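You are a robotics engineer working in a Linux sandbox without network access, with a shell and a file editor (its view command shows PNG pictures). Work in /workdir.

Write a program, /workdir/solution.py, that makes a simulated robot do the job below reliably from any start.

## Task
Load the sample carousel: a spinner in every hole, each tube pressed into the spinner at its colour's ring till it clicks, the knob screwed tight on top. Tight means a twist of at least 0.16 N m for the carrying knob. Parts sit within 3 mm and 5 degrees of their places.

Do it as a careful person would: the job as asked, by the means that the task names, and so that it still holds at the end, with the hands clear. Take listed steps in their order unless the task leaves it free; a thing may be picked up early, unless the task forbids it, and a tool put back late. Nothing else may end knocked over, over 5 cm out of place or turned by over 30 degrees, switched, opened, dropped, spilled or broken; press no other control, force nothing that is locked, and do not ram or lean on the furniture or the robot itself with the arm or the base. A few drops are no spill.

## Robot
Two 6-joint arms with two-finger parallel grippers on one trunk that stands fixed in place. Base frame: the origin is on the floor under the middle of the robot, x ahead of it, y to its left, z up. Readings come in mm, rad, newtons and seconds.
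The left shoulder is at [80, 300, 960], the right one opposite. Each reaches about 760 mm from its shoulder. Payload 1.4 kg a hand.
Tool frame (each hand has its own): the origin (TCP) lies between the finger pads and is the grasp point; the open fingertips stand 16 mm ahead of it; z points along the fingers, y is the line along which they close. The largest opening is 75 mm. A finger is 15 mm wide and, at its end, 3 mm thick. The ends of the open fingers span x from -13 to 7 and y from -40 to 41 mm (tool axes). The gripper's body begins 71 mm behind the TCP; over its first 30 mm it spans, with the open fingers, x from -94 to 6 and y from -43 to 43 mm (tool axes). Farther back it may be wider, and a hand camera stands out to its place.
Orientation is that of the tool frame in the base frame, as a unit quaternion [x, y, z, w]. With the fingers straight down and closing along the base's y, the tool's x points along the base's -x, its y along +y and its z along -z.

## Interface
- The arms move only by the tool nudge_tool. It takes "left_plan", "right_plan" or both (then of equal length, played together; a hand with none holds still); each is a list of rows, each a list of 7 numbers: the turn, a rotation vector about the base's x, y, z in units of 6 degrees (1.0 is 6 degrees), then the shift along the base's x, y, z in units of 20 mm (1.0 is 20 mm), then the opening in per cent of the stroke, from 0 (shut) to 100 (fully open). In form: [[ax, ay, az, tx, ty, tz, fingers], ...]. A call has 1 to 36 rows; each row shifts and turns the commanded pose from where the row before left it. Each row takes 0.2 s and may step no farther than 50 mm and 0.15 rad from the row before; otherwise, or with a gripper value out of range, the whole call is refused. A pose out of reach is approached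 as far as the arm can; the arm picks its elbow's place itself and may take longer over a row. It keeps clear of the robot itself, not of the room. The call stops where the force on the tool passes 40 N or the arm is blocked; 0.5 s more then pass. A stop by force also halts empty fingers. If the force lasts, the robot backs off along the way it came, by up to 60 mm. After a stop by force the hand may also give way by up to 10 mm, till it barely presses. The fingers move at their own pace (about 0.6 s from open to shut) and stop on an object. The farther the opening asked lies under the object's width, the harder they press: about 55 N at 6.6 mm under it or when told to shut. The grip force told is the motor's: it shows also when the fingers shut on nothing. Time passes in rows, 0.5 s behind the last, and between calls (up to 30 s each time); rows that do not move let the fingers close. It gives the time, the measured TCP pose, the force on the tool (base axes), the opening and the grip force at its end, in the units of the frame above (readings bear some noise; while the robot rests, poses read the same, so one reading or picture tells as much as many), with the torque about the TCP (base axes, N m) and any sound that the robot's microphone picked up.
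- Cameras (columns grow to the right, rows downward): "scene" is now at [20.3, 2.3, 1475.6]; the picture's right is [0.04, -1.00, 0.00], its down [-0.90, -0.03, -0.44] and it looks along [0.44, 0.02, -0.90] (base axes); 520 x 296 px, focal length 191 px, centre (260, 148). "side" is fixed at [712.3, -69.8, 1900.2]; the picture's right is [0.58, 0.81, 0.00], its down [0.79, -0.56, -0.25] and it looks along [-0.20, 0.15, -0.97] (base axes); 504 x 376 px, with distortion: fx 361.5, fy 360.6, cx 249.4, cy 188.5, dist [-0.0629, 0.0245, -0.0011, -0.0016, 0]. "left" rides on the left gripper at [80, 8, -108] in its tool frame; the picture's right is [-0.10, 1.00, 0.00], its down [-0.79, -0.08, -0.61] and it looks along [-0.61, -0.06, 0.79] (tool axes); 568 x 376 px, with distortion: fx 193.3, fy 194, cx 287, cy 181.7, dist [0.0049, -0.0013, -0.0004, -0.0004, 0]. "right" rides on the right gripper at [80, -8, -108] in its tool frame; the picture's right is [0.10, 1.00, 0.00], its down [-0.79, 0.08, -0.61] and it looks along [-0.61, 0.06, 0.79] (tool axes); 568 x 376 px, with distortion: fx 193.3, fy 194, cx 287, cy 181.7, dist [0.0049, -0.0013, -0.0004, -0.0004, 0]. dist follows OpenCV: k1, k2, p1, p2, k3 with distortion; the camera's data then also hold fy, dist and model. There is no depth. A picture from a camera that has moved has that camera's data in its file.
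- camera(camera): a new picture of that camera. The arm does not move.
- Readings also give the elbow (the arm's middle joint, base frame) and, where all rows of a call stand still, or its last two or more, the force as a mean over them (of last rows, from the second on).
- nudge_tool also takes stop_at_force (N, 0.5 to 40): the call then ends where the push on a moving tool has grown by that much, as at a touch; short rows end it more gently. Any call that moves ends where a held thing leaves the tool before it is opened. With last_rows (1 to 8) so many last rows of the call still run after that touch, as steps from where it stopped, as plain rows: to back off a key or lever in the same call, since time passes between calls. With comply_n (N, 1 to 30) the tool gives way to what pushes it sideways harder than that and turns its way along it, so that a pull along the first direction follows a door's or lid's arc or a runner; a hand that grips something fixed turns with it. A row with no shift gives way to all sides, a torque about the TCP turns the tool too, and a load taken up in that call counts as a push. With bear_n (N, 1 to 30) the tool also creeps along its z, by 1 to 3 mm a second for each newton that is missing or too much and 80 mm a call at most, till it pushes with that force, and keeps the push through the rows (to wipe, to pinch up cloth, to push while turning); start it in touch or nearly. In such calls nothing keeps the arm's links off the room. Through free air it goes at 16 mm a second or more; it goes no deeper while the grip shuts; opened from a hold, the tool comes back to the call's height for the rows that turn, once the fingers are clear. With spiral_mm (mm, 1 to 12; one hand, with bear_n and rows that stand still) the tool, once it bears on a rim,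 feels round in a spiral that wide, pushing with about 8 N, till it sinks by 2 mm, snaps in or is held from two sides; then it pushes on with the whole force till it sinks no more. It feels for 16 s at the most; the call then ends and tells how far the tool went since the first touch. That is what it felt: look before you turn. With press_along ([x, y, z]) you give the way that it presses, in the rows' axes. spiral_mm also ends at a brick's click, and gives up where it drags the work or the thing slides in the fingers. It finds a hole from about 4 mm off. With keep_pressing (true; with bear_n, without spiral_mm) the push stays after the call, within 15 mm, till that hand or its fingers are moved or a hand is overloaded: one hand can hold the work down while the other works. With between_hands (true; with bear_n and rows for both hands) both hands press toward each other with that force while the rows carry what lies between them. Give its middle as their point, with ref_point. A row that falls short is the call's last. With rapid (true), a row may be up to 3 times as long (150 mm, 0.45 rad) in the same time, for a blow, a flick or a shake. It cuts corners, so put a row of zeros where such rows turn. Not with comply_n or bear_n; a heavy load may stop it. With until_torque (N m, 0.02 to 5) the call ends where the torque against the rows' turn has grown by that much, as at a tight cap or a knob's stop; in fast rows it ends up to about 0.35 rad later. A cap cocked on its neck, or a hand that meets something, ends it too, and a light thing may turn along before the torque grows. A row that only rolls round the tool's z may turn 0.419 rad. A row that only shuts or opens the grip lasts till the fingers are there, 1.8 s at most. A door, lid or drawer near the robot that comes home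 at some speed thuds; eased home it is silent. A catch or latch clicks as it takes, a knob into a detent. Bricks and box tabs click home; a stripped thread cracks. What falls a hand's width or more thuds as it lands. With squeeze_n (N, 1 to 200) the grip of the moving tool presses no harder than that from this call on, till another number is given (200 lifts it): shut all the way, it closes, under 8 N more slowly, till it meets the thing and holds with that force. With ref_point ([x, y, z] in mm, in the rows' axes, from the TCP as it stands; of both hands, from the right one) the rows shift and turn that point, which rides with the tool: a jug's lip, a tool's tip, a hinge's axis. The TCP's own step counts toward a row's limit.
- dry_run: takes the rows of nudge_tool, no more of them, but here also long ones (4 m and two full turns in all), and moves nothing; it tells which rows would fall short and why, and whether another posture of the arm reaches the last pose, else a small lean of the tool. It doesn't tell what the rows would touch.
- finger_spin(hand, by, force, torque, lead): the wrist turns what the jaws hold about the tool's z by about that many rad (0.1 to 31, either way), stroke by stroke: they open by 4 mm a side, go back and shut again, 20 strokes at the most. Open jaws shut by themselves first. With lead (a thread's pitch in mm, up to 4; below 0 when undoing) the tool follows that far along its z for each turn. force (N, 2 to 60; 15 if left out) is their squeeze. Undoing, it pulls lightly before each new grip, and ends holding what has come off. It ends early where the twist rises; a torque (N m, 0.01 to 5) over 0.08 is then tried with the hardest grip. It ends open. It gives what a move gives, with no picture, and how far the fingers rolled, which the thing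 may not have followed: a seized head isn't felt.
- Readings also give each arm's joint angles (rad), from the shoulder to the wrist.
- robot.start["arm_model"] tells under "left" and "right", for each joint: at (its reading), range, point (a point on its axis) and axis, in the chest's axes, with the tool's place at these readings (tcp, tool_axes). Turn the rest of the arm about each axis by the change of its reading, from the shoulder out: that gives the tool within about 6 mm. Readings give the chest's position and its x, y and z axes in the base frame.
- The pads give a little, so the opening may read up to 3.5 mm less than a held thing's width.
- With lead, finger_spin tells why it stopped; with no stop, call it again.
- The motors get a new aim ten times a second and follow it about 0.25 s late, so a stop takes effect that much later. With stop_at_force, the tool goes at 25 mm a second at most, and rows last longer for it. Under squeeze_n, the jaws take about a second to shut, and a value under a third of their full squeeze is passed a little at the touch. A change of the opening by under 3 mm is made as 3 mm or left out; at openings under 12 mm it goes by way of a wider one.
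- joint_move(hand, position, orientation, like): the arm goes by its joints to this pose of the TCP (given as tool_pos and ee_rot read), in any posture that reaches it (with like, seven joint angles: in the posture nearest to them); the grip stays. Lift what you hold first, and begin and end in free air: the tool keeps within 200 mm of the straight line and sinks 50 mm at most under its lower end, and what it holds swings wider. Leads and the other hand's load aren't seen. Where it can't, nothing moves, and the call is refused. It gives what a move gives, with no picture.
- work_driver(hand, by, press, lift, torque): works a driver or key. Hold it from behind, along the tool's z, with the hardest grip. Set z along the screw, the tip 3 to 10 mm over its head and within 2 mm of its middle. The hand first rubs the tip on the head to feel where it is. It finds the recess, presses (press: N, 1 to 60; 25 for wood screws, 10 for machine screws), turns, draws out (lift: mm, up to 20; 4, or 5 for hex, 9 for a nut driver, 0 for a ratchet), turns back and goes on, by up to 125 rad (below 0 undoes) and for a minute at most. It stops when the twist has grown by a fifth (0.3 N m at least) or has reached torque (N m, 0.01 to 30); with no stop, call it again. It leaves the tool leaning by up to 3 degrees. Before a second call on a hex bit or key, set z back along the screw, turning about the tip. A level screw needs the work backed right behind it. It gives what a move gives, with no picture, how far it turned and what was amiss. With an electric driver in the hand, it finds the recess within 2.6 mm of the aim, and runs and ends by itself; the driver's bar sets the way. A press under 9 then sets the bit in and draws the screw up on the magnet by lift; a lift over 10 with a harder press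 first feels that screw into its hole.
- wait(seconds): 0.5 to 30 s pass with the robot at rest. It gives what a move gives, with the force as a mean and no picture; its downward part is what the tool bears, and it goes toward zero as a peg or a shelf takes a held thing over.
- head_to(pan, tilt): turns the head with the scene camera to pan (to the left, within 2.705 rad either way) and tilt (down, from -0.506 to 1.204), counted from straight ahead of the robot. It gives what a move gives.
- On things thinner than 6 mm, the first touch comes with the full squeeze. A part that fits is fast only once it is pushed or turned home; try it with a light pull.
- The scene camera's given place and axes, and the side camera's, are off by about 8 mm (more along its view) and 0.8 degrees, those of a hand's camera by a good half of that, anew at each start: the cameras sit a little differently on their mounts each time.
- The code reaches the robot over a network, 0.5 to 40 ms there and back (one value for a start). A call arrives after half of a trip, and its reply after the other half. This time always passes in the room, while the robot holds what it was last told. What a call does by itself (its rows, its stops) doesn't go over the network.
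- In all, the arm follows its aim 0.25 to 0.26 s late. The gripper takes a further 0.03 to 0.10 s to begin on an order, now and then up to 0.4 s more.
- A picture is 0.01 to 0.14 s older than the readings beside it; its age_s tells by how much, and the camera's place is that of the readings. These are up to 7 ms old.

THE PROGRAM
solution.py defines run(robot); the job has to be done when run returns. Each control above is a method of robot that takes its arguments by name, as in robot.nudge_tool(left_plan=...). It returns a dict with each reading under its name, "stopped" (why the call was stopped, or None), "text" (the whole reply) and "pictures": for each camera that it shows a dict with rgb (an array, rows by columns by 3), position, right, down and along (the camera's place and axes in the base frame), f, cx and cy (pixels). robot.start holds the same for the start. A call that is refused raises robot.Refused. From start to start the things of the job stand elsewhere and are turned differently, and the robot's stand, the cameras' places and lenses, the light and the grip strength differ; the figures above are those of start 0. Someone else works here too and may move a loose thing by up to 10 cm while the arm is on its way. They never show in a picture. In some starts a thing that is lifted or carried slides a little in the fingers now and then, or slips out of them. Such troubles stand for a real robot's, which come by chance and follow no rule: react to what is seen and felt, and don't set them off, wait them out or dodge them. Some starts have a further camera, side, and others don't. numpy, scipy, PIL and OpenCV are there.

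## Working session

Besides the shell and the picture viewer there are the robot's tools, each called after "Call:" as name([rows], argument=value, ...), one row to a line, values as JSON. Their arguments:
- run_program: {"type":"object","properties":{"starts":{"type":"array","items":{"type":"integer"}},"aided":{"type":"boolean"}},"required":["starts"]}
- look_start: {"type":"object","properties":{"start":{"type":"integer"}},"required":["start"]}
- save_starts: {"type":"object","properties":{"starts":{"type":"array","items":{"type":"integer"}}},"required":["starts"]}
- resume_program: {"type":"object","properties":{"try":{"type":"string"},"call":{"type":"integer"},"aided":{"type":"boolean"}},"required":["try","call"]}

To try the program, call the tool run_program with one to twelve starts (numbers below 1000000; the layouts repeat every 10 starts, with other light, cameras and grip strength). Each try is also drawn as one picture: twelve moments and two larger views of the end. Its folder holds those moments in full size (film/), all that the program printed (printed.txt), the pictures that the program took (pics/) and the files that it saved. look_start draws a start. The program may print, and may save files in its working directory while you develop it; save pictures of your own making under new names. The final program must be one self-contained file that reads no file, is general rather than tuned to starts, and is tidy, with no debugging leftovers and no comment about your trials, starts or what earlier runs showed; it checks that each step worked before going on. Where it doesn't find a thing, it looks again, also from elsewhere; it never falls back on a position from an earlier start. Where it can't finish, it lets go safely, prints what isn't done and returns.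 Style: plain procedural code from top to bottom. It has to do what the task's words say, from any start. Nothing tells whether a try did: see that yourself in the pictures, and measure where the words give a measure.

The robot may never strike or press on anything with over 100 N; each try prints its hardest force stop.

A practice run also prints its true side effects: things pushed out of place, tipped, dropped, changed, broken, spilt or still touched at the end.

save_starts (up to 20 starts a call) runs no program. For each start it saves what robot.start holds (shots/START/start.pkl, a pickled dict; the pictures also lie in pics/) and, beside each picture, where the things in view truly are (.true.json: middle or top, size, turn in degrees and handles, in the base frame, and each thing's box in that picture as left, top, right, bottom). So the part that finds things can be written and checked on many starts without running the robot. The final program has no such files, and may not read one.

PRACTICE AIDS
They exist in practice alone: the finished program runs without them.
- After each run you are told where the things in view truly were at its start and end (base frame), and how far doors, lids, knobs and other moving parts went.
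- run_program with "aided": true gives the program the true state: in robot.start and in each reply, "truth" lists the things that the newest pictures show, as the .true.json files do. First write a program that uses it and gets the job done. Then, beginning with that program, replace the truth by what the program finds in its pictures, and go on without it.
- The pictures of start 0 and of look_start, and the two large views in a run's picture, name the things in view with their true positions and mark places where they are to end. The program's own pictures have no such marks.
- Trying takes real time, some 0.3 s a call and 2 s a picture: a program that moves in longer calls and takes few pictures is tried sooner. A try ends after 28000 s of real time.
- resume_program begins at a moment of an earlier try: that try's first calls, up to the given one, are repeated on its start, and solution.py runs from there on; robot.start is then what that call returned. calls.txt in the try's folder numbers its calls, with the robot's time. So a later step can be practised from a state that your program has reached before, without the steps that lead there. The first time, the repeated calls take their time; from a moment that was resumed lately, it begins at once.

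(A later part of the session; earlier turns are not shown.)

Call:
run_program(starts=[132,133,134,135,137,138,139,140,141,142,143,146])

```text
start 132: the program ran to its end; ended at 1997 s after 1004 calls; force stops 0; side effects: none; picture: runs/040_start132/film.png
truly, at the start (base frame, mm): sample carousel middle [611.0, 26.0, 839.0], turned -87.0 degrees; carousel spinner middle [449.0, 211.0, 783.0], turned 22.0 degrees; carousel spinner middle [431.0, 257.0, 783.0], turned 47.0 degrees; carousel spinner middle [412.0, 304.0, 783.0], turned 72.0 degrees; carousel spinner middle [393.0, 350.0, 783.0], turned 97.0 degrees; carousel spinner middle [499.0, 231.0, 783.0], turned 122.0 degrees; carousel spinner middle [481.0, 278.0, 783.0], turned 147.0 degrees; carousel spinner middle [462.0, 324.0, 783.0], turned 172.0 degrees; carousel spinner middle [443.0, 370.0, 783.0], turned -163.0 degrees; red-capped tube middle [527.0, -250.0, 836.0], turned 7.0 degrees; blue-capped tube middle [470.0, -207.0, 836.0], turned 7.0 degrees; yellow-capped tube middle [517.0, -151.0, 836.0], turned 7.0 degrees; green-capped tube middle [480.0, -306.0, 836.0], turned 7.0 degrees; white-capped tube middle [463.0, -158.0, 836.0], turned 7.0 degrees; purple-capped tube middle [521.0, -200.0, 836.0], turned 7.0 degrees; orange-capped tube middle [474.0, -257.0, 836.0], turned 7.0 degrees
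truly, at the end (base frame, mm): sample carousel middle [603.0, 28.0, 839.0], turned -100.0 degrees; carousel spinner middle [663.0, -11.0, 861.0], turned -13.0 degrees; carousel spinner middle [674.0, 43.0, 861.0], turned -43.0 degrees; carousel spinner middle [564.0, -33.0, 861.0], turned 22.0 degrees; carousel spinner middle [642.0, 88.0, 861.0], turned 39.0 degrees; carousel spinner middle [618.0, -43.0, 861.0], turned 61.0 degrees; carousel spinner middle [542.0, 66.0, 861.0], turned 112.0 degrees; carousel spinner middle [532.0, 12.0, 861.0], turned 109.0 degrees; carousel spinner middle [587.0, 98.0, 861.0], turned 144.0 degrees; red-capped tube middle [542.0, 66.0, 847.0], turned 16.0 degrees; blue-capped tube middle [587.0, 98.0, 847.0], turned 16.0 degrees; yellow-capped tube middle [642.0, 88.0, 847.0], turned 17.0 degrees; green-capped tube middle [674.0, 43.0, 847.0], turned -32.0 degrees; white-capped tube middle [663.0, -11.0, 847.0], turned 72.0 degrees; purple-capped tube middle [618.0, -43.0, 847.0], turned 13.0 degrees; orange-capped tube middle [564.0, -33.0, 847.0], turned 14.0 degrees
The carousel is loaded and its knob is tight.

start 133: the program ran to its end; ended at 2249 s after 1103 calls; force stops 0; side effects: none; picture: runs/040_start133/film.png
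truly, at the start (base frame, mm): sample carousel middle [571.0, 79.0, 839.0], turned -95.0 degrees; carousel spinner middle [393.0, 276.0, 783.0], turned -39.0 degrees; carousel spinner middle [424.0, 315.0, 783.0], turned -14.0 degrees; carousel spinner middle [456.0, 354.0, 783.0], turned 11.0 degrees; carousel spinner middle [487.0, 393.0, 783.0], turned 36.0 degrees; carousel spinner middle [435.0, 243.0, 783.0], turned 61.0 degrees; carousel spinner middle [466.0, 282.0, 783.0], turned 86.0 degrees; carousel spinner middle [498.0, 320.0, 783.0], turned 111.0 degrees; carousel spinner middle [529.0, 359.0, 783.0], turned 136.0 degrees; red-capped tube middle [517.0, -217.0, 836.0], turned -7.0 degrees; blue-capped tube middle [471.0, -162.0, 836.0], turned -7.0 degrees; yellow-capped tube middle [531.0, -118.0, 836.0], turned -7.0 degrees; green-capped tube middle [458.0, -260.0, 836.0], turned -7.0 degrees; white-capped tube middle [477.0, -112.0, 836.0], turned -7.0 degrees; purple-capped tube middle [523.0, -167.0, 836.0], turned -7.0 degrees; orange-capped tube middle [463.0, -211.0, 836.0], turned -7.0 degrees
truly, at the end (base frame, mm): sample carousel middle [566.0, 77.0, 839.0], turned -100.0 degrees; carousel spinner middle [636.0, 93.0, 861.0], turned -57.0 degrees; carousel spinner middle [627.0, 39.0, 861.0], turned -50.0 degrees; carousel spinner middle [583.0, 7.0, 861.0], turned 5.0 degrees; carousel spinner middle [528.0, 15.0, 861.0], turned -13.0 degrees; carousel spinner middle [604.0, 137.0, 861.0], turned 27.0 degrees; carousel spinner middle [550.0, 146.0, 861.0], turned 52.0 degrees; carousel spinner middle [505.0, 114.0, 861.0], turned 81.0 degrees; carousel spinner middle [496.0, 60.0, 861.0], turned 98.0 degrees; red-capped tube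 middle [505.0, 114.0, 847.0], turned 19.0 degrees; blue-capped tube middle [550.0, 146.0, 847.0], turned 17.0 degrees; yellow-capped tube middle [604.0, 137.0, 847.0], turned 15.0 degrees; green-capped tube middle [636.0, 93.0, 847.0], turned -30.0 degrees; white-capped tube middle [627.0, 39.0, 847.0], turned 17.0 degrees; purple-capped tube middle [583.0, 7.0, 847.0], turned 44.0 degrees; orange-capped tube middle [528.0, 15.0, 847.0], turned 12.0 degrees
The carousel is loaded and its knob is tight.

start 134: the program ran to its end; ended at 2249 s after 1124 calls; force stops 0; side effects: none; picture: runs/040_start134/film.png
truly, at the start (base frame, mm): sample carousel middle [616.0, 48.0, 839.0], turned -93.0 degrees; carousel spinner middle [511.0, 241.0, 783.0], turned 21.0 degrees; carousel spinner middle [493.0, 288.0, 783.0], turned 46.0 degrees; carousel spinner middle [475.0, 334.0, 783.0], turned 71.0 degrees; carousel spinner middle [457.0, 381.0, 783.0], turned 96.0 degrees; carousel spinner middle [561.0, 260.0, 783.0], turned 121.0 degrees; carousel spinner middle [543.0, 307.0, 783.0], turned 146.0 degrees; carousel spinner middle [526.0, 354.0, 783.0], turned 171.0 degrees; carousel spinner middle [508.0, 400.0, 783.0], turned -164.0 degrees; red-capped tube middle [521.0, -285.0, 836.0], turned 3.0 degrees; blue-capped tube middle [466.0, -238.0, 836.0], turned 3.0 degrees; yellow-capped tube middle [517.0, -185.0, 836.0], turned 3.0 degrees; green-capped tube middle [469.0, -338.0, 836.0], turned 3.0 degrees; white-capped tube middle [463.0, -188.0, 836.0], turned 3.0 degrees; purple-capped tube middle [517.0, -235.0, 836.0], turned 3.0 degrees; orange-capped tube middle [466.0, -288.0, 836.0], turned 3.0 degrees
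truly, at the end (base frame, mm): sample carousel middle [616.0, 48.0, 839.0], turned -93.0 degrees; carousel spinner middle [680.0, 17.0, 861.0], turned 5.0 degrees; carousel spinner middle [640.0, -20.0, 861.0], turned 46.0 degrees; carousel spinner middle [647.0, 113.0, 861.0], turned 32.0 degrees; carousel spinner middle [684.0, 73.0, 861.0], turned 42.0 degrees; carousel spinner middle [548.0, 24.0, 861.0], turned 109.0 degrees; carousel spinner middle [551.0, 79.0, 861.0], turned 113.0 degrees; carousel spinner middle [585.0, -16.0, 861.0], turned 115.0 degrees; carousel spinner middle [592.0, 116.0, 861.0], turned 158.0 degrees; red-capped tube middle [551.0, 79.0, 847.0], turned 40.0 degrees; blue-capped tube middle [592.0, 116.0, 847.0], turned 30.0 degrees; yellow-capped tube middle [647.0, 113.0, 847.0], turned 30.0 degrees; green-capped tube middle [684.0, 73.0, 847.0], turned 8.0 degrees; white-capped tube middle [680.0, 17.0, 847.0], turned 56.0 degrees; purple-capped tube middle [640.0, -20.0, 847.0], turned 82.0 degrees; orange-capped tube middle [585.0, -16.0, 847.0], turned 31.0 degrees
The carousel is loaded and its knob is tight.

start 135: the simulator could not run this start; take another

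start 137: the program ran to its end; ended at 2252 s after 1143 calls; force stops 0; side effects: none; picture: runs/040_start137/film.png
truly, at the start (base frame, mm): sample carousel middle [589.0, 31.0, 839.0], turned -87.0 degrees; carousel spinner middle [425.0, 229.0, 783.0], turned -7.0 degrees; carousel spinner middle [431.0, 279.0, 783.0], turned 18.0 degrees; carousel spinner middle [437.0, 329.0, 783.0], turned 43.0 degrees; carousel spinner middle [443.0, 378.0, 783.0], turned 68.0 degrees; carousel spinner middle [479.0, 223.0, 783.0], turned 93.0 degrees; carousel spinner middle [485.0, 272.0, 783.0], turned 118.0 degrees; carousel spinner middle [491.0, 322.0, 783.0], turned 143.0 degrees; carousel spinner middle [497.0, 372.0, 783.0], turned 168.0 degrees; red-capped tube middle [518.0, -262.0, 836.0], turned 35.0 degrees; blue-capped tube middle [447.0, -251.0, 836.0], turned 35.0 degrees; yellow-capped tube middle [462.0, -179.0, 836.0], turned 35.0 degrees; green-capped tube middle [502.0, -334.0, 836.0], turned 35.0 degrees; white-capped tube middle [418.0, -210.0, 836.0], turned 35.0 degrees; purple-capped tube middle [489.0, -221.0, 836.0], turned 35.0 degrees; orange-capped tube middle [474.0, -293.0, 836.0], turned 35.0 degrees
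truly, at the end (base frame, mm): sample carousel middle [582.0, 30.0, 839.0], turned -93.0 degrees; carousel spinner middle [648.0, 0.0, 861.0], turned -17.0 degrees; carousel spinner middle [650.0, 54.0, 861.0], turned -33.0 degrees; carousel spinner middle [613.0, 95.0, 861.0], turned 23.0 degrees; carousel spinner middle [558.0, 97.0, 861.0], turned 27.0 degrees; carousel spinner middle [607.0, -38.0, 861.0], turned 61.0 degrees; carousel spinner middle [551.0, -36.0, 861.0], turned 91.0 degrees; carousel spinner middle [517.0, 61.0, 861.0], turned 114.0 degrees; carousel spinner middle [514.0, 5.0, 861.0], turned 114.0 degrees; red-capped tube middle [517.0, 61.0, 847.0], turned 61.0 degrees; blue-capped tube middle [558.0, 97.0, 847.0], turned 64.0 degrees; yellow-capped tube middle [613.0, 95.0, 847.0], turned 60.0 degrees; green-capped tube middle [650.0, 54.0, 847.0], turned 23.0 degrees; white-capped tube middle [648.0, 0.0, 847.0], turned 36.0 degrees; purple-capped tube middle [607.0, -38.0, 847.0], turned 106.0 degrees; orange-capped tube middle [551.0, -36.0, 847.0], turned 54.0 degrees
The carousel is loaded and its knob is tight.

start 138: the program ran to its end; ended at 2184 s after 1086 calls; force stops 0; side effects: none; picture: runs/040_start138/film.png
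truly, at the start (base frame, mm): sample carousel middle [584.0, 59.0, 839.0], turned -90.0 degrees; carousel spinner middle [472.0, 210.0, 783.0], turned 11.0 degrees; carousel spinner middle [463.0, 259.0, 783.0], turned 36.0 degrees; carousel spinner middle [454.0, 308.0, 783.0], turned 61.0 degrees; carousel spinner middle [444.0, 357.0, 783.0], turned 86.0 degrees; carousel spinner middle [525.0, 220.0, 783.0], turned 111.0 degrees; carousel spinner middle [516.0, 269.0, 783.0], turned 136.0 degrees; carousel spinner middle [507.0, 318.0, 783.0], turned 161.0 degrees; carousel spinner middle [498.0, 367.0, 783.0], turned -174.0 degrees; red-capped tube middle [477.0, -226.0, 836.0], turned 32.0 degrees; blue-capped tube middle [407.0, -212.0, 836.0], turned 32.0 degrees; yellow-capped tube middle [427.0, -141.0, 836.0], turned 32.0 degrees; green-capped tube middle [458.0, -297.0, 836.0], turned 32.0 degrees; white-capped tube middle [381.0, -169.0, 836.0], turned 32.0 degrees; purple-capped tube middle [451.0, -184.0, 836.0], turned 32.0 degrees; orange-capped tube middle [431.0, -255.0, 836.0], turned 32.0 degrees
truly, at the end (base frame, mm): sample carousel middle [573.0, 59.0, 839.0], turned -102.0 degrees; carousel spinner middle [587.0, -11.0, 861.0], turned 18.0 degrees; carousel spinner middle [614.0, 118.0, 861.0], turned -5.0 degrees; carousel spinner middle [633.0, 18.0, 861.0], turned 15.0 degrees; carousel spinner middle [644.0, 72.0, 861.0], turned 7.0 degrees; carousel spinner middle [502.0, 46.0, 861.0], turned 83.0 degrees; carousel spinner middle [514.0, 99.0, 861.0], turned 88.0 degrees; carousel spinner middle [533.0, 0.0, 861.0], turned 120.0 degrees; carousel spinner middle [560.0, 129.0, 861.0], turned 147.0 degrees; red-capped tube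 middle [514.0, 99.0, 847.0], turned 51.0 degrees; blue-capped tube middle [560.0, 129.0, 847.0], turned 67.0 degrees; yellow-capped tube middle [614.0, 118.0, 847.0], turned 49.0 degrees; green-capped tube middle [644.0, 72.0, 847.0], turned -6.0 degrees; white-capped tube middle [633.0, 18.0, 847.0], turned 94.0 degrees; purple-capped tube middle [587.0, -11.0, 847.0], turned 84.0 degrees; orange-capped tube middle [533.0, 0.0, 847.0], turned 44.0 degrees
The carousel is loaded and its knob is tight.

start 139: the program ran to its end; ended at 1537 s after 741 calls; force stops 0; side effects: none; picture: runs/040_start139/film.png
truly, at the start (base frame, mm): sample carousel middle [364.0, 433.0, 839.0], turned -48.0 degrees; carousel spinner middle [216.0, 563.0, 783.0], turned 31.0 degrees; carousel spinner middle [190.0, 606.0, 783.0], turned 56.0 degrees; carousel spinner middle [164.0, 649.0, 783.0], turned 81.0 degrees; carousel spinner middle [138.0, 692.0, 783.0], turned 106.0 degrees; carousel spinner middle [262.0, 591.0, 783.0], turned 131.0 degrees; carousel spinner middle [236.0, 634.0, 783.0], turned 156.0 degrees; carousel spinner middle [211.0, 677.0, 783.0], turned -179.0 degrees; carousel spinner middle [185.0, 720.0, 783.0], turned -154.0 degrees; red-capped tube middle [496.0, 159.0, 836.0], turned 22.0 degrees; blue-capped tube middle [429.0, 184.0, 836.0], turned 22.0 degrees; yellow-capped tube middle [460.0, 251.0, 836.0], turned 22.0 degrees; green-capped tube middle [465.0, 92.0, 836.0], turned 22.0 degrees; white-capped tube middle [410.0, 231.0, 836.0], turned 22.0 degrees; purple-capped tube middle [477.0, 205.0, 836.0], turned 22.0 degrees; orange-capped tube middle [446.0, 138.0, 836.0], turned 22.0 degrees
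truly, at the end (base frame, mm): sample carousel middle [382.0, 366.0, 839.0], turned -55.0 degrees; carousel spinner middle [420.0, 427.0, 861.0], turned 59.0 degrees; carousel spinner middle [452.0, 381.0, 861.0], turned -15.0 degrees; carousel spinner middle [442.0, 327.0, 861.0], turned -18.0 degrees; carousel spinner middle [398.0, 296.0, 861.0], turned 29.0 degrees; carousel spinner middle [367.0, 436.0, 861.0], turned 107.0 degrees; carousel spinner middle [321.0, 405.0, 861.0], turned 98.0 degrees; carousel spinner middle [311.0, 350.0, 861.0], turned 118.0 degrees; carousel spinner middle [343.0, 306.0, 861.0], turned 136.0 degrees; red-capped tube middle [311.0, 350.0, 847.0], turned 52.0 degrees; blue-capped tube middle [321.0, 405.0, 847.0], turned 62.0 degrees; yellow-capped tube middle [367.0, 436.0, 847.0], turned 53.0 degrees; green-capped tube middle [420.0, 427.0, 847.0], turned 86.0 degrees; white-capped tube middle [452.0, 381.0, 847.0], turned 46.0 degrees; purple-capped tube middle [442.0, 327.0, 847.0], turned 28.0 degrees; orange-capped tube middle [398.0, 296.0, 847.0], turned 43.0 degrees
Stopped, as no hand can bring the knob to its place. Not done: set the knob on; tighten the knob

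start 140: the program ran to its end; ended at 2259 s after 1109 calls; force stops 0; side effects: none; picture: runs/040_start140/film.png
truly, at the start (base frame, mm): sample carousel middle [583.0, 21.0, 839.0], turned -91.0 degrees; carousel spinner middle [498.0, 190.0, 783.0], turned 16.0 degrees; carousel spinner middle [484.0, 238.0, 783.0], turned 41.0 degrees; carousel spinner middle [470.0, 286.0, 783.0], turned 66.0 degrees; carousel spinner middle [457.0, 334.0, 783.0], turned 91.0 degrees; carousel spinner middle [549.0, 204.0, 783.0], turned 116.0 degrees; carousel spinner middle [536.0, 252.0, 783.0], turned 141.0 degrees; carousel spinner middle [522.0, 300.0, 783.0], turned 166.0 degrees; carousel spinner middle [509.0, 349.0, 783.0], turned -169.0 degrees; red-capped tube middle [479.0, -233.0, 836.0], turned 17.0 degrees; blue-capped tube middle [414.0, -200.0, 836.0], turned 17.0 degrees; yellow-capped tube middle [451.0, -137.0, 836.0], turned 17.0 degrees; green-capped tube middle [441.0, -296.0, 836.0], turned 17.0 degrees; white-capped tube middle [400.0, -153.0, 836.0], turned 17.0 degrees; purple-capped tube middle [464.0, -185.0, 836.0], turned 17.0 degrees; orange-capped tube middle [427.0, -248.0, 836.0], turned 17.0 degrees
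truly, at the end (base frame, mm): sample carousel middle [582.0, 21.0, 839.0], turned -91.0 degrees; carousel spinner middle [556.0, 87.0, 861.0], turned 9.0 degrees; carousel spinner middle [648.0, -8.0, 861.0], turned 80.0 degrees; carousel spinner middle [611.0, 87.0, 861.0], turned 49.0 degrees; carousel spinner middle [649.0, 47.0, 861.0], turned 13.0 degrees; carousel spinner middle [516.0, -6.0, 861.0], turned 90.0 degrees; carousel spinner middle [517.0, 49.0, 861.0], turned 135.0 degrees; carousel spinner middle [554.0, -45.0, 861.0], turned 121.0 degrees; carousel spinner middle [609.0, -46.0, 861.0], turned -171.0 degrees; red-capped tube middle [517.0, 49.0, 847.0], turned 46.0 degrees; blue-capped tube middle [556.0, 87.0, 847.0], turned 23.0 degrees; yellow-capped tube middle [611.0, 87.0, 847.0], turned 47.0 degrees; green-capped tube middle [649.0, 47.0, 847.0], turned -24.0 degrees; white-capped tube middle [648.0, -8.0, 847.0], turned 67.0 degrees; purple-capped tube middle [609.0, -46.0, 847.0], turned 99.0 degrees; orange-capped tube middle [554.0, -45.0, 847.0], turned 39.0 degrees
The carousel is loaded and its knob is tight.

start 141: the program ran to its end; ended at 2379 s after 1184 calls; force stops 0; side effects: none; picture: runs/040_start141/film.png
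truly, at the start (base frame, mm): sample carousel middle [629.0, 33.0, 839.0], turned -89.0 degrees; carousel spinner middle [531.0, 201.0, 783.0], turned 10.0 degrees; carousel spinner middle [522.0, 250.0, 783.0], turned 35.0 degrees; carousel spinner middle [513.0, 299.0, 783.0], turned 60.0 degrees; carousel spinner middle [505.0, 348.0, 783.0], turned 85.0 degrees; carousel spinner middle [584.0, 210.0, 783.0], turned 110.0 degrees; carousel spinner middle [576.0, 259.0, 783.0], turned 135.0 degrees; carousel spinner middle [567.0, 309.0, 783.0], turned 160.0 degrees; carousel spinner middle [558.0, 358.0, 783.0], turned -175.0 degrees; red-capped tube middle [508.0, -262.0, 836.0], turned 6.0 degrees; blue-capped tube middle [447.0, -220.0, 836.0], turned 7.0 degrees; yellow-capped tube middle [495.0, -163.0, 836.0], turned 7.0 degrees; green-capped tube middle [462.0, -322.0, 836.0], turned 12.0 degrees; white-capped tube middle [441.0, -170.0, 836.0], turned 7.0 degrees; purple-capped tube middle [501.0, -213.0, 836.0], turned 7.0 degrees; orange-capped tube middle [454.0, -273.0, 836.0], turned 15.0 degrees
truly, at the end (base frame, mm): sample carousel middle [621.0, 34.0, 839.0], turned -98.0 degrees; carousel spinner middle [640.0, -36.0, 861.0], turned -3.0 degrees; carousel spinner middle [659.0, 96.0, 861.0], turned -2.0 degrees; carousel spinner middle [684.0, -3.0, 861.0], turned 21.0 degrees; carousel spinner middle [692.0, 52.0, 861.0], turned 16.0 degrees; carousel spinner middle [552.0, 15.0, 861.0], turned 79.0 degrees; carousel spinner middle [559.0, 70.0, 861.0], turned 90.0 degrees; carousel spinner middle [585.0, -29.0, 861.0], turned 122.0 degrees; carousel spinner middle [603.0, 103.0, 861.0], turned 151.0 degrees; red-capped tube middle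 [559.0, 70.0, 847.0], turned 29.0 degrees; blue-capped tube middle [603.0, 103.0, 847.0], turned -5.0 degrees; yellow-capped tube middle [659.0, 96.0, 847.0], turned 31.0 degrees; white-capped tube middle [684.0, -3.0, 847.0], turned 16.0 degrees; purple-capped tube middle [640.0, -36.0, 847.0], turned 81.0 degrees; orange-capped tube middle [585.0, -29.0, 847.0], turned 30.0 degrees; black-capped tube middle [552.0, 15.0, 847.0], turned 29.0 degrees
The carousel is loaded and its knob is tight.

start 142: the program ran to its end; ended at 2116 s after 1031 calls; force stops 0; side effects: none; picture: runs/040_start142/film.png
truly, at the start (base frame, mm): sample carousel middle [611.0, 26.0, 839.0], turned -87.0 degrees; carousel spinner middle [449.0, 211.0, 783.0], turned 22.0 degrees; carousel spinner middle [431.0, 257.0, 783.0], turned 47.0 degrees; carousel spinner middle [412.0, 304.0, 783.0], turned 72.0 degrees; carousel spinner middle [393.0, 350.0, 783.0], turned 97.0 degrees; carousel spinner middle [499.0, 231.0, 783.0], turned 122.0 degrees; carousel spinner middle [481.0, 278.0, 783.0], turned 147.0 degrees; carousel spinner middle [462.0, 324.0, 783.0], turned 172.0 degrees; carousel spinner middle [443.0, 370.0, 783.0], turned -163.0 degrees; red-capped tube middle [527.0, -250.0, 836.0], turned 7.0 degrees; blue-capped tube middle [470.0, -207.0, 836.0], turned 7.0 degrees; yellow-capped tube middle [517.0, -151.0, 836.0], turned 7.0 degrees; green-capped tube middle [480.0, -306.0, 836.0], turned 7.0 degrees; white-capped tube middle [463.0, -158.0, 836.0], turned 7.0 degrees; purple-capped tube middle [521.0, -200.0, 836.0], turned 7.0 degrees; orange-capped tube middle [474.0, -257.0, 836.0], turned 7.0 degrees
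truly, at the end (base frame, mm): sample carousel middle [604.0, 24.0, 839.0], turned -94.0 degrees; carousel spinner middle [668.0, -8.0, 861.0], turned -11.0 degrees; carousel spinner middle [672.0, 46.0, 861.0], turned -35.0 degrees; carousel spinner middle [572.0, -41.0, 861.0], turned 25.0 degrees; carousel spinner middle [636.0, 88.0, 861.0], turned 47.0 degrees; carousel spinner middle [627.0, -44.0, 861.0], turned 68.0 degrees; carousel spinner middle [539.0, 56.0, 861.0], turned 118.0 degrees; carousel spinner middle [535.0, 1.0, 861.0], turned 117.0 degrees; carousel spinner middle [581.0, 92.0, 861.0], turned 146.0 degrees; red-capped tube middle [539.0, 56.0, 847.0], turned 32.0 degrees; blue-capped tube middle [581.0, 92.0, 847.0], turned 25.0 degrees; yellow-capped tube middle [636.0, 88.0, 847.0], turned 25.0 degrees; green-capped tube middle [672.0, 46.0, 847.0], turned -22.0 degrees; white-capped tube middle [668.0, -8.0, 847.0], turned 77.0 degrees; purple-capped tube middle [627.0, -44.0, 847.0], turned 16.0 degrees; orange-capped tube middle [572.0, -41.0, 847.0], turned 22.0 degrees
The carousel is loaded and its knob is tight.

start 143: the program ran to its end; ended at 2260 s after 1098 calls; force stops 0; side effects: none; picture: runs/040_start143/film.png
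truly, at the start (base frame, mm): sample carousel middle [571.0, 79.0, 839.0], turned -95.0 degrees; carousel spinner middle [393.0, 276.0, 783.0], turned -39.0 degrees; carousel spinner middle [424.0, 315.0, 783.0], turned -14.0 degrees; carousel spinner middle [456.0, 354.0, 783.0], turned 11.0 degrees; carousel spinner middle [487.0, 393.0, 783.0], turned 36.0 degrees; carousel spinner middle [435.0, 243.0, 783.0], turned 61.0 degrees; carousel spinner middle [466.0, 282.0, 783.0], turned 86.0 degrees; carousel spinner middle [498.0, 320.0, 783.0], turned 111.0 degrees; carousel spinner middle [529.0, 359.0, 783.0], turned 136.0 degrees; red-capped tube middle [517.0, -217.0, 836.0], turned -7.0 degrees; blue-capped tube middle [471.0, -162.0, 836.0], turned -7.0 degrees; yellow-capped tube middle [531.0, -118.0, 836.0], turned -7.0 degrees; green-capped tube middle [458.0, -260.0, 836.0], turned -7.0 degrees; white-capped tube middle [477.0, -112.0, 836.0], turned -7.0 degrees; purple-capped tube middle [523.0, -167.0, 836.0], turned -7.0 degrees; orange-capped tube middle [463.0, -211.0, 836.0], turned -7.0 degrees
truly, at the end (base frame, mm): sample carousel middle [570.0, 78.0, 839.0], turned -96.0 degrees; carousel spinner middle [639.0, 99.0, 861.0], turned -52.0 degrees; carousel spinner middle [632.0, 44.0, 861.0], turned -35.0 degrees; carousel spinner middle [590.0, 9.0, 861.0], turned 6.0 degrees; carousel spinner middle [535.0, 14.0, 861.0], turned -11.0 degrees; carousel spinner middle [604.0, 141.0, 861.0], turned 32.0 degrees; carousel spinner middle [549.0, 147.0, 861.0], turned 62.0 degrees; carousel spinner middle [506.0, 112.0, 861.0], turned 87.0 degrees; carousel spinner middle [501.0, 57.0, 861.0], turned 105.0 degrees; red-capped tube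 middle [506.0, 112.0, 847.0], turned 17.0 degrees; blue-capped tube middle [549.0, 147.0, 847.0], turned 11.0 degrees; yellow-capped tube middle [604.0, 141.0, 847.0], turned 20.0 degrees; green-capped tube middle [639.0, 99.0, 847.0], turned -27.0 degrees; white-capped tube middle [632.0, 44.0, 847.0], turned 17.0 degrees; purple-capped tube middle [590.0, 9.0, 847.0], turned 51.0 degrees; orange-capped tube middle [535.0, 14.0, 847.0], turned 15.0 degrees
The carousel is loaded and its knob is tight.

start 146: the program ran to its end; ended at 2219 s after 1127 calls; force stops 0; side effects: none; picture: runs/040_start146/film.png
truly, at the start (base frame, mm): sample carousel middle [628.0, 22.0, 839.0], turned -87.0 degrees; carousel spinner middle [481.0, 241.0, 783.0], turned 19.0 degrees; carousel spinner middle [464.0, 288.0, 783.0], turned 44.0 degrees; carousel spinner middle [448.0, 335.0, 783.0], turned 69.0 degrees; carousel spinner middle [431.0, 382.0, 783.0], turned 94.0 degrees; carousel spinner middle [532.0, 258.0, 783.0], turned 119.0 degrees; carousel spinner middle [515.0, 306.0, 783.0], turned 144.0 degrees; carousel spinner middle [499.0, 353.0, 783.0], turned 169.0 degrees; carousel spinner middle [482.0, 400.0, 783.0], turned -166.0 degrees; red-capped tube middle [546.0, -256.0, 836.0], turned -6.0 degrees; blue-capped tube middle [499.0, -202.0, 836.0], turned -6.0 degrees; yellow-capped tube middle [557.0, -158.0, 836.0], turned -6.0 degrees; green-capped tube middle [487.0, -301.0, 836.0], turned -6.0 degrees; white-capped tube middle [504.0, -152.0, 836.0], turned -6.0 degrees; purple-capped tube middle [550.0, -207.0, 836.0], turned -6.0 degrees; orange-capped tube middle [492.0, -251.0, 836.0], turned -6.0 degrees
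truly, at the end (base frame, mm): sample carousel middle [621.0, 24.0, 839.0], turned -96.0 degrees; carousel spinner middle [685.0, -10.0, 861.0], turned -8.0 degrees; carousel spinner middle [691.0, 44.0, 861.0], turned -25.0 degrees; carousel spinner middle [587.0, -39.0, 861.0], turned 34.0 degrees; carousel spinner middle [656.0, 87.0, 861.0], turned 44.0 degrees; carousel spinner middle [642.0, -45.0, 861.0], turned 64.0 degrees; carousel spinner middle [558.0, 58.0, 861.0], turned 110.0 degrees; carousel spinner middle [552.0, 3.0, 861.0], turned 117.0 degrees; carousel spinner middle [601.0, 93.0, 861.0], turned 144.0 degrees; red-capped tube middle [558.0, 58.0, 847.0], turned 14.0 degrees; blue-capped tube middle [601.0, 93.0, 847.0], turned 12.0 degrees; yellow-capped tube middle [656.0, 87.0, 847.0], turned 8.0 degrees; green-capped tube middle [691.0, 44.0, 847.0], turned -35.0 degrees; white-capped tube middle [685.0, -10.0, 847.0], turned 48.0 degrees; purple-capped tube middle [642.0, -45.0, 847.0], turned 18.0 degrees; orange-capped tube middle [587.0, -39.0, 847.0], turned 2.0 degrees
The carousel is loaded and its knob is tight.
```

View /workdir/runs/040_start139/film.png

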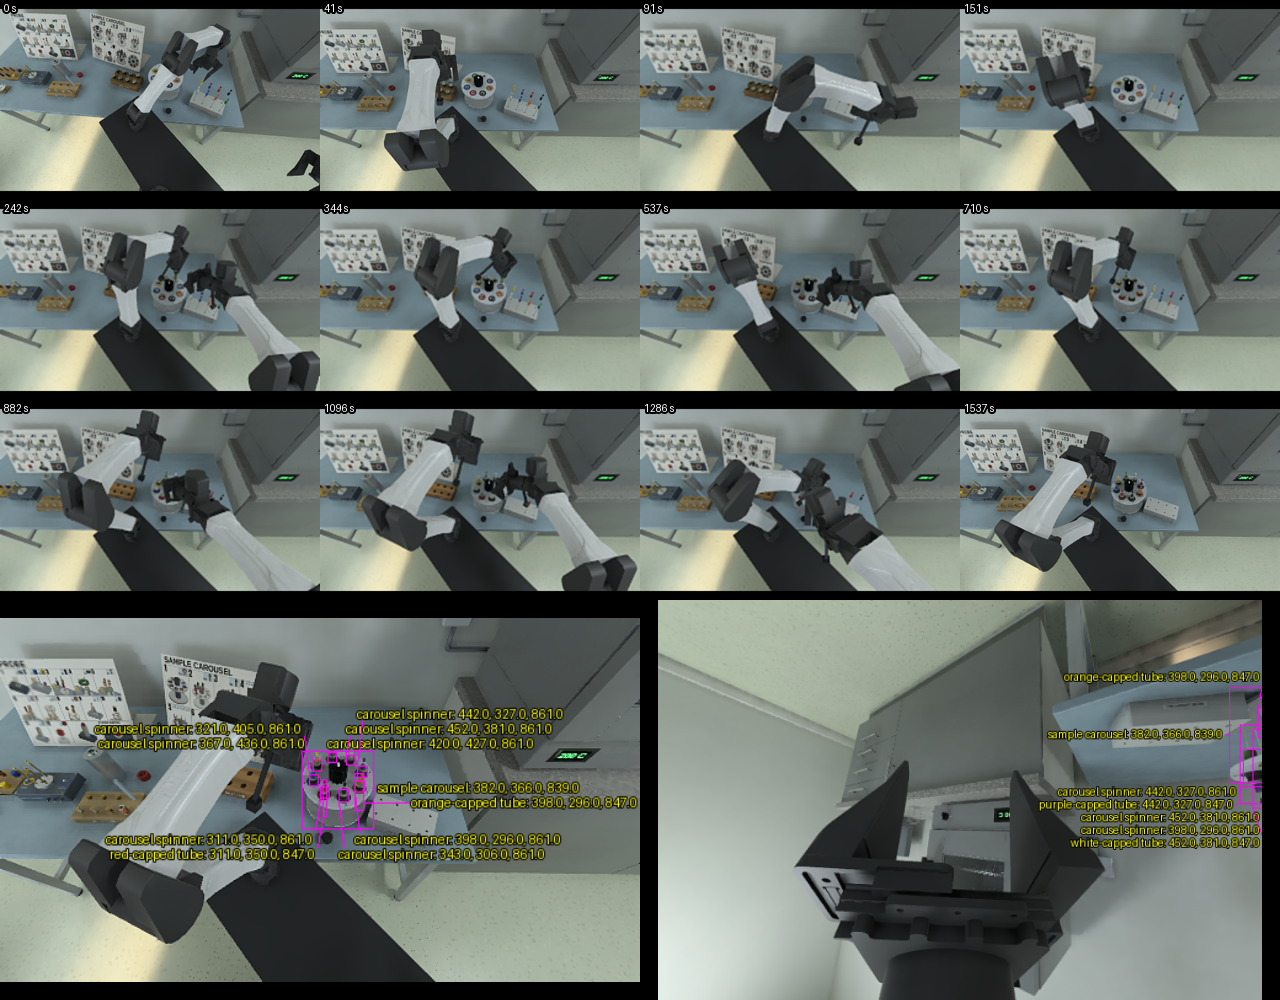

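```bash
cd /workdir; sed -n 1604,1787p solution.py; tail -40 runs/040_start139/calls.txt | tr '\n' ';'
```

```text
def stances(s, hand, point):
    """The tool's axes for each tilt and each direction from which a hand may come at a point."""
    tilt, aside = combinations(TILTS, ASIDES)
    return tool_axes(bearing(point - s.arms[hand].points[0]) + aside, tilt)


def repeats(s, hand, what, rot):
    """A cost for each of the tool's axes that is like one with which a hand has just failed at the same thing."""
    return sum(1.5 * np.exp(-(length_of(turn_between(tried, rot)) / (10 * DEG)) ** 2)
               for key, tried in s.tried if key == (hand, what))


def strain(s, hand, tcp, rot, balls, things, wanted=None):
    """A cost for each pose that grows near the joints' limits and near obstacles."""
    q = joints_for(s, hand, np.broadcast_to(tcp, (len(rot), 3)), rot)
    room, cost = room_of(s.arms[hand], q), np.full(len(rot), np.inf)
    ok = (room > 0.02) & (True if wanted is None else wanted)
    if ok.any():
        gap = clearance(s, hand, q[ok], balls, things)
        cost[ok] = (np.maximum(1 - room[ok] / 0.35, 0) ** 2 + 4 * np.maximum(1 - gap / 12, 0) ** 2
                    + np.where(gap < 2, np.inf, 0) + 0.25 * (q[ok, 4] - np.pi / 2) ** 2)
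    return cost


def unsteadiness(s, hand, tcp, rot):
    """A cost for each pose that grows as the elbow straightens, which makes the arm's small moves erratic."""
    elbow = joints_for(s, hand, np.broadcast_to(tcp, (len(rot), 3)), rot)[:, 2]
    return np.maximum((52 * DEG - elbow) / (10 * DEG), 0) ** 2


def lies(s, name):
    return s.parts[name].fallen and pose(s, name)[1][2, 2] < 0.9


def grip_point(s, name, height):
    """The point at a height on a part; over one that lies, it leaves room for the fingertips."""
    return point_on(s, name, height) + lies(s, name) * (22 - grip_of(name).width / 2) * UP


def tilt_in_hand(s, name):
    """How far the fingers would be tilted if the part that they hold stood upright; below 0 with the camera on top."""
    x, _, z = pose(s, name)[1][:, 2] @ true_tool(s, s.parts[name].on)[1]
    return np.arctan2(-x, -z)


def take_costs(s, hand, name, takes):
    """A cost for each of the tool's axes with which a hand may take a part."""
    grip = grip_of(name)
    things, balls = obstacles(s, hand, [name]), hand_balls(s, hand, grip.opening, False)
    source = grip_point(s, name, grip.height)
    costs = strain(s, hand, source, takes, balls, things) + repeats(s, hand, name, takes)
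    for tcp in (source - APPROACH * takes[:, :, 2], source + grip.lift * UP):
        costs += 0.5 * strain(s, hand, tcp, takes, balls, things, np.isfinite(costs))
    return costs


def plan_transfer(s, hand, name, place):
    """The best way for a hand to take a part to its place, tilted alike against the part at both ends.

    A tilt that would no longer do if the part swung a little in the fingers is shunned.
    """
    grip = grip_of(name)
    things = obstacles(s, hand, [name])
    balls = hand_balls(s, hand, grip.opening, False)
    mouth = mouth_of(s, place)
    takes, puts = stances(s, hand, point_on(s, name, grip.height)), stances(s, hand, mouth)
    if lies(s, name):
        takes = pose(s, name)[1] @ tool_axes(*combinations(TILTS, ASIDES)[::-1])
    if s.parts[name].on == hand:
        off = np.abs(tilt_in_hand(s, name) - TILTS)
        take = np.repeat(np.where(off <= min(off.min(), 12 * DEG), 0, np.inf), len(ASIDES))
    else:
        take = take_costs(s, hand, name, takes)
    hover = strain(s, hand, mouth + (grip.height + HOVER) * UP, puts, balls, things) + repeats(s, hand, "put", puts)
    hover += unsteadiness(s, hand, mouth + (grip.height + 5) * UP, puts)
    balls = hand_balls(s, hand, grip.width + 14, False)
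    depths = np.linspace(min(place.depth - 2, 0.14 * place.depth + 5), place.depth - 2, 8)
    lowered = [hover]
    for depth in depths:
        lowered.append(strain(s, hand, mouth + (grip.height - depth) * UP, puts, balls, things,
                              np.isfinite(lowered[-1])))
    lowered = hover + np.array(lowered[1:]) + 0.025 * (place.depth - depths)[:, None]
    take, put_cost = (c.reshape(len(TILTS), -1) for c in (take, lowered.min(0)))
    swung = np.where(np.abs(TILTS[:, None] - TILTS) < 6.5 * DEG, put_cost.min(1), 0).max(1)
    total = take.min(1) + 0.7 * put_cost.min(1) + 0.3 * np.minimum(swung, 6) + 0.5 * (TILTS - 50 * DEG) ** 2
    t = np.argmin(total)
    a, b = t * len(ASIDES) + take[t].argmin(), t * len(ASIDES) + put_cost[t].argmin()
    return SimpleNamespace(hand=hand, name=name, place=place, cost=total[t], take=takes[a], put=puts[b],
                           tilt=TILTS[t], depth=depths[lowered[:, b].argmin()], later=[])


def best_transfer(s, names, hole):
    """The plan for the easiest transfer of one of these parts: one in a hand, else a fallen one, else a near one."""
    names = [name for name in names if s.parts[name].fallen] or names
    choices = [(name, s.parts[name].on) for name in names if s.parts[name].on in HANDS] or sorted(
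        ((name, hand) for name in names for hand in HANDS),
        key=lambda choice: length_of(point_on(s, choice[0]) - s.arms[choice[1]].points[1]))
    plans = []
    for name, hand in choices:
        plans.append(plan_transfer(s, hand, name, place_for(s, name, hole)))
        if plans[-1].cost < 1.2:
            break
    plan = min(plans, key=lambda plan: plan.cost)
    if not np.isfinite(plan.cost):
        raise Setback(f"no hand can bring the {kind_of(plan.name)} to its place")
    return plan


# ---------------------------------------------------------------- taking a part

def hold(s, hand, name, height):
    """Say that a part, where it is now, lies between a hand's pads."""
    tcp, rot = true_tool(s, hand)[:2]
    origin, axes, _ = pose(s, name)
    axis = unit(axes[:, 2] @ rot * [1, 0, 1])
    seat_part(s, name, hand, (origin + height * axes[:, 2] - tcp) @ rot * [1, 0, 1], [0.8, 0.3, 0.6, 0.01, 0.015],
              pivot=height, axes=np.column_stack([np.cross([0, 1, 0], axis), [0, 1, 0], axis]))
    s.doubted.discard(name)


def holds(s, hand, name):
    return -5 < s.arms[hand].opening - grip_of(name).width < 3


def check_grip(s, hand, name):
    if not holds(s, hand, name):
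        raise Setback(f"the {name} is not between the fingers")


def reach_round(s, hand, name, height, rot, tolerance):
    """Bring the open fingers, from close by, round a part at a height on it."""
    for _ in range(4):
        glide(s, hand, grip_point(s, name, height), rot, step=9)
        expect(s, hand, name)
        miss = grip_point(s, name, height) - true_tool(s, hand)[0]
        if length_of(miss) < tolerance:
            return
        tolerance += 0.7
    raise Setback(f"the fingers did not get round the {name}")


def come_near(s, hand, name, height, back, rot, opening):
    """Bring a hand to a pose some way back from a height on a part, and make sure that the part is there.

    Where that pose leaves little room, the hand first looks from farther off.
    """
    set_fingers(s, hand, opening)
    pose_at = lambda off: joints_for(s, hand, grip_point(s, name, height) + off - back * rot[:, 2], rot)
    q = pose_at(np.outer([0, 20, 40, 60, 90], unit(UP - 0.5 * rot[:, 2])))
    gaps = clearance(s, hand, q, hand_balls(s, hand, opening, False), obstacles(s, hand, [name]))
    roomy = np.nonzero((gaps > 14) & (room_of(s.arms[hand], q) > 0.02))[0]
    if len(roomy) and roomy[0] > 0:
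        go_first(s, hand, q[roomy[0]])
        expect(s, hand, name)
    go_first(s, hand, pose_at(0))
    expect(s, hand, name)


def take(s, plan):
    """Grip a part and lift it clear, unless the hand has it already."""
    hand, name, grip, rot = plan.hand, plan.name, grip_of(plan.name), plan.take
    if s.parts[name].on == hand:
        return
    s.tried.append(((hand, name), rot))
    before = lambda: grip_point(s, name, grip.height) - APPROACH * rot[:, 2]
    make_room(s, hand, joints_for(s, hand, point_on(s, name, grip.height) + np.outer([0, grip.lift], UP), rot))
    come_near(s, hand, name, grip.height, APPROACH, rot, grip.opening)
    if length_of(np.cross(before() - true_tool(s, hand)[0], rot[:, 2])) > 4:
        glide(s, hand, before(), rot)
    reach_round(s, hand, name, grip.height, rot, 2.5)
    if lies(s, name):
        glide(s, hand, grip_point(s, name, grip.height) - 9 * UP, rot, step=3, free=False)
    set_fingers(s, hand, 0, grip.squeeze)
    check_grip(s, hand, name)
    s.haunts[name] = plan.place, s.haunts[name][1] if s.parts[name].fallen else place_of(s, name)
    hold(s, hand, name, grip.height)
    rise(s, hand, grip.lift)
    check_grip(s, hand, name)
    loosen(s, name, SLIDE)
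    look(s, hand)


# ---------------------------------------------------------------- setting a part in

702 1447.6 s nudge_tool;703 1451.1 s nudge_tool;704 1451.2 s camera;705 1451.4 s camera;706 1457.0 s nudge_tool;707 1457.1 s camera;708 1457.3 s camera;709 1461.0 s nudge_tool;710 1464.5 s nudge_tool;711 1468.0 s nudge_tool;712 1471.6 s nudge_tool;713 1471.6 s camera;714 1471.8 s camera;715 1475.5 s nudge_tool;716 1479.0 s nudge_tool;717 1482.5 s nudge_tool;718 1486.1 s nudge_tool;719 1486.1 s camera;720 1486.3 s camera;721 1490.5 s nudge_tool;722 1492.6 s nudge_tool;723 1492.6 s camera;724 1492.8 s camera;725 1499.0 s nudge_tool;726 1500.5 s nudge_tool;727 1502.8 s nudge_tool;728 1502.9 s camera;729 1503.2 s camera;730 1504.5 s joint_move;731 1507.3 s nudge_tool;732 1507.3 s camera;733 1509.9 s nudge_tool;734 1509.9 s camera;735 1512.5 s nudge_tool;736 1515.3 s nudge_tool;737 1518.0 s nudge_tool;738 1519.5 s nudge_tool;739 1521.8 s nudge_tool;740 1529.9 s nudge_tool;741 1536.9 s nudge_tool;
```

```bash
cd /workdir; sed -n 2290,2395p solution.py; grep -n "^TILTS\|^ASIDES\|^APPROACH\|^HOVER\|^GRIPS" -A1 solution.py | head -20; sed -n 1556,1603p solution.py
```

```text
def take_anyhow(s, name):
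    """Take a lying part in any grip, whether or not it could be stood up in that."""
    aside, tilt, roll = combinations(np.arange(-14, 15, 7) * DEG, np.arange(41, 140, 7) * DEG, [0, np.pi])
    takes = pose(s, name)[1] @ tool_axes(aside, tilt, roll)
    cost, hand, k = min((cost, hand, k) for hand in HANDS for k, cost in enumerate(take_costs(s, hand, name, takes)))
    if not np.isfinite(cost):
        raise Setback(f"the {name} lies where no hand can take it")
    take(s, SimpleNamespace(hand=hand, name=name, take=takes[k], place=s.haunts[name][0]))


def free_spot(s, hand, name):
    """The tool's pose that lays a held part on the bench nearby, if possible where the usual grip can take it."""
    grip, tilt, (tcp, rot) = grip_of(name), tilt_in_hand(s, name), true_tool(s, hand)[:2]
    held = point_on(s, name, grip.height)
    x, y, yaw = combinations(*[np.arange(-300, 301, 25)] * 2, np.arange(-180, 180, 15) * DEG)
    spots = np.column_stack([held[0] + x, held[1] + y, 0 * x]) + point_on(s, "bench", 22)
    axes = turn(np.outer(yaw, UP)) @ lying_axes(np.array([1.0, 0.0, 0.0]))
    rots = axes @ tool_axes(0.0, abs(tilt), np.pi * (tilt < 0))
    tcps = spots + grip.width / 2 * UP + rots @ ((tcp - held) @ rot)
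    costs = strain(s, hand, tcps, rots, hand_balls(s, hand, grip.opening, True), obstacles(s, hand),
                   on_bench(s, spots) & on_bench(s, spots - 0.7 * grip.height * axes[:, :, 2]))
    again = [strain(s, taker, spots, axes @ tool_axes(0.0, usual * DEG), hand_balls(s, taker, grip.opening, False),
                    obstacles(s, taker), np.isfinite(costs)) for taker in HANDS for usual in (57, 69, 81)]
    costs += np.minimum(np.min(again, 0), 20) + np.hypot(x, y) / 400
    k = costs.argmin()
    if not np.isfinite(costs[k]):
        raise Setback(f"there is no room to lay the {name} down")
    return tcps[k] - 22 * UP, rots[k]


def lay_down(s, hand, name):
    tcp, rot = free_spot(s, hand, name)
    go_first(s, hand, joints_for(s, hand, tcp + 35 * UP, rot))
    for _ in range(2):
        glide(s, hand, tcp, rot, step=5, free=False)
    lay(s, name, point_on(s, name, RESTS[sort_of(name)][0]), pose(s, name)[1][:, 2])
    set_fingers(s, hand, grip_of(name).opening)
    rise(s, hand, 50)


# ---------------------------------------------------------------- after a setback

TRIES = 8


def find_again(s, name):
    """Look for a stand, or a part on the bench, that isn't where it was."""
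    origin, rot, _ = pose(s, name)
    put(s, name, origin[:2], bearing(rot[:, 0]))
    hands = sorted(HANDS, key=lambda hand: length_of(true_tool(s, hand)[0] - origin))
    if not any(recognise(s, hand, photograph(s, hand), name) for hand in hands):
        confirm(s, name, overview(s, [name])[name])
    s.doubted.discard(name)


def find_lost(s, name):
    """Look for a part that has got away: in the place it was bound for, where it came from, or wherever it fell."""
    for place in s.haunts[name]:
        if place.on == "bench":
            confirm(s, name, overview(s, [name])[name])
        else:
            settle(s, name, place)
        if seen_from_around(s, name):
            return
    del s.parts[name]
    find_fallen(s, name)


def free_hand(s, hand):
    """Open a hand that holds no part, and lift it clear of things."""
    arm = s.arms[hand]
    for name in carried_by(s, hand):
        if not holds(s, hand, name):
            del s.parts[name]
    if not carried_by(s, hand) and arm.order < 5:
        set_fingers(s, hand, min(arm.opening + 18, OPEN))
    for _ in range(5):
        if clearance(s, hand, arm.q, hand_balls(s, hand, arm.opening, True), obstacles(s, hand))[0] < 8:
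            rise(s, hand, 35)


def resting_places(s, name):
    """Where a part in a hand can be put back: the free slots of its rack, or its spot on the bench."""
    home = s.haunts[name][1]
    if home.on not in BLOCKS:
        return [home]
    taken = [part.at[:2] for part in s.parts.values() if part.on == home.on]
    return [place_on(home.on, slot, home.mouth, home.depth) for slot in SLOTS
            if all(length_of(slot - at) > 1 for at in taken)]


def put_back(s, hand):
    """Take the part in a hand back to where it came from, or else lay it on the bench."""
    for name in carried_by(s, hand):
        plans = [plan_transfer(s, hand, name, place) for place in resting_places(s, name)]
        plan = min(plans, key=lambda plan: plan.cost)
        if np.isfinite(plan.cost):
            s.haunts[name] = s.haunts[name][0], plan.place
            set_in(s, plan)
            let_sink(s, plan)
        else:
            lay_down(s, hand, name)
        check_seat(s, name)


def recover(s):
1540:TILTS = np.r_[12:33:7, 33:91:3] * DEG
1541:ASIDES = np.arange(-70, 71, 7) * DEG
1542:APPROACH, HOVER, GAP = 45.0, 30.0, 14.0
1543-# How far a part may have slid and turned in the fingers during a long move.
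--
1550:GRIPS = {
1551-    "spinner": SimpleNamespace(height=66.0, width=25.0, opening=42.0, squeeze=25, lift=62.0, tolerance=0.8, entry=6),
def sort_of(name):
    return "tube" if name in TUBES else kind_of(name)


def grip_of(name):
    return GRIPS[sort_of(name)]


def place_on(on, at, mouth, depth, slot=None):
    """A place for a part: the body that takes it, where its mouth is on that, and how deep the part sinks."""
    return SimpleNamespace(on=on, at=at, mouth=mouth, depth=depth, slot=slot, aside=np.zeros(3))


def bench_place(point):
    return place_on("bench", point[:2], 0, 0)


def place_for(s, name, hole):
    if name in SPINNERS:
        return place_on("carousel", HOLES[hole], PLATE_Z, STEM_LEN, hole)
    if name in TUBES:
        return place_on(spinner_at(s, hole), (0, 0), SPINNER_LEN, COLLAR_FOOT, hole)
    return place_on("carousel", (0, 0), STUD_Z, STUD_Z - POST_Z)


def place_of(s, name):
    """The place in its rack, or on the bench, where a part waits."""
    part = s.parts[name]
    if part.on in BLOCKS:
        return place_on(part.on, part.at[:2], BLOCKS[part.on][2], BLOCKS[part.on][2] - RACK_FLOOR)
    return bench_place(point_on(s, name))


def settle(s, name, place):
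    seat_part(s, name, place.on, [*place.at, place.mouth], [0.3, 0.3, 2, 0.012, 0.012], place.depth, slot=place.slot)


def spinner_at(s, hole):
    for name in SPINNERS:
        if name in s.parts and s.parts[name].on == "carousel" and s.parts[name].slot == hole:
            return name
    return None


def mouth_of(s, place):
    return point_on(s, place.on, place.mouth, place.at) + place.aside
```

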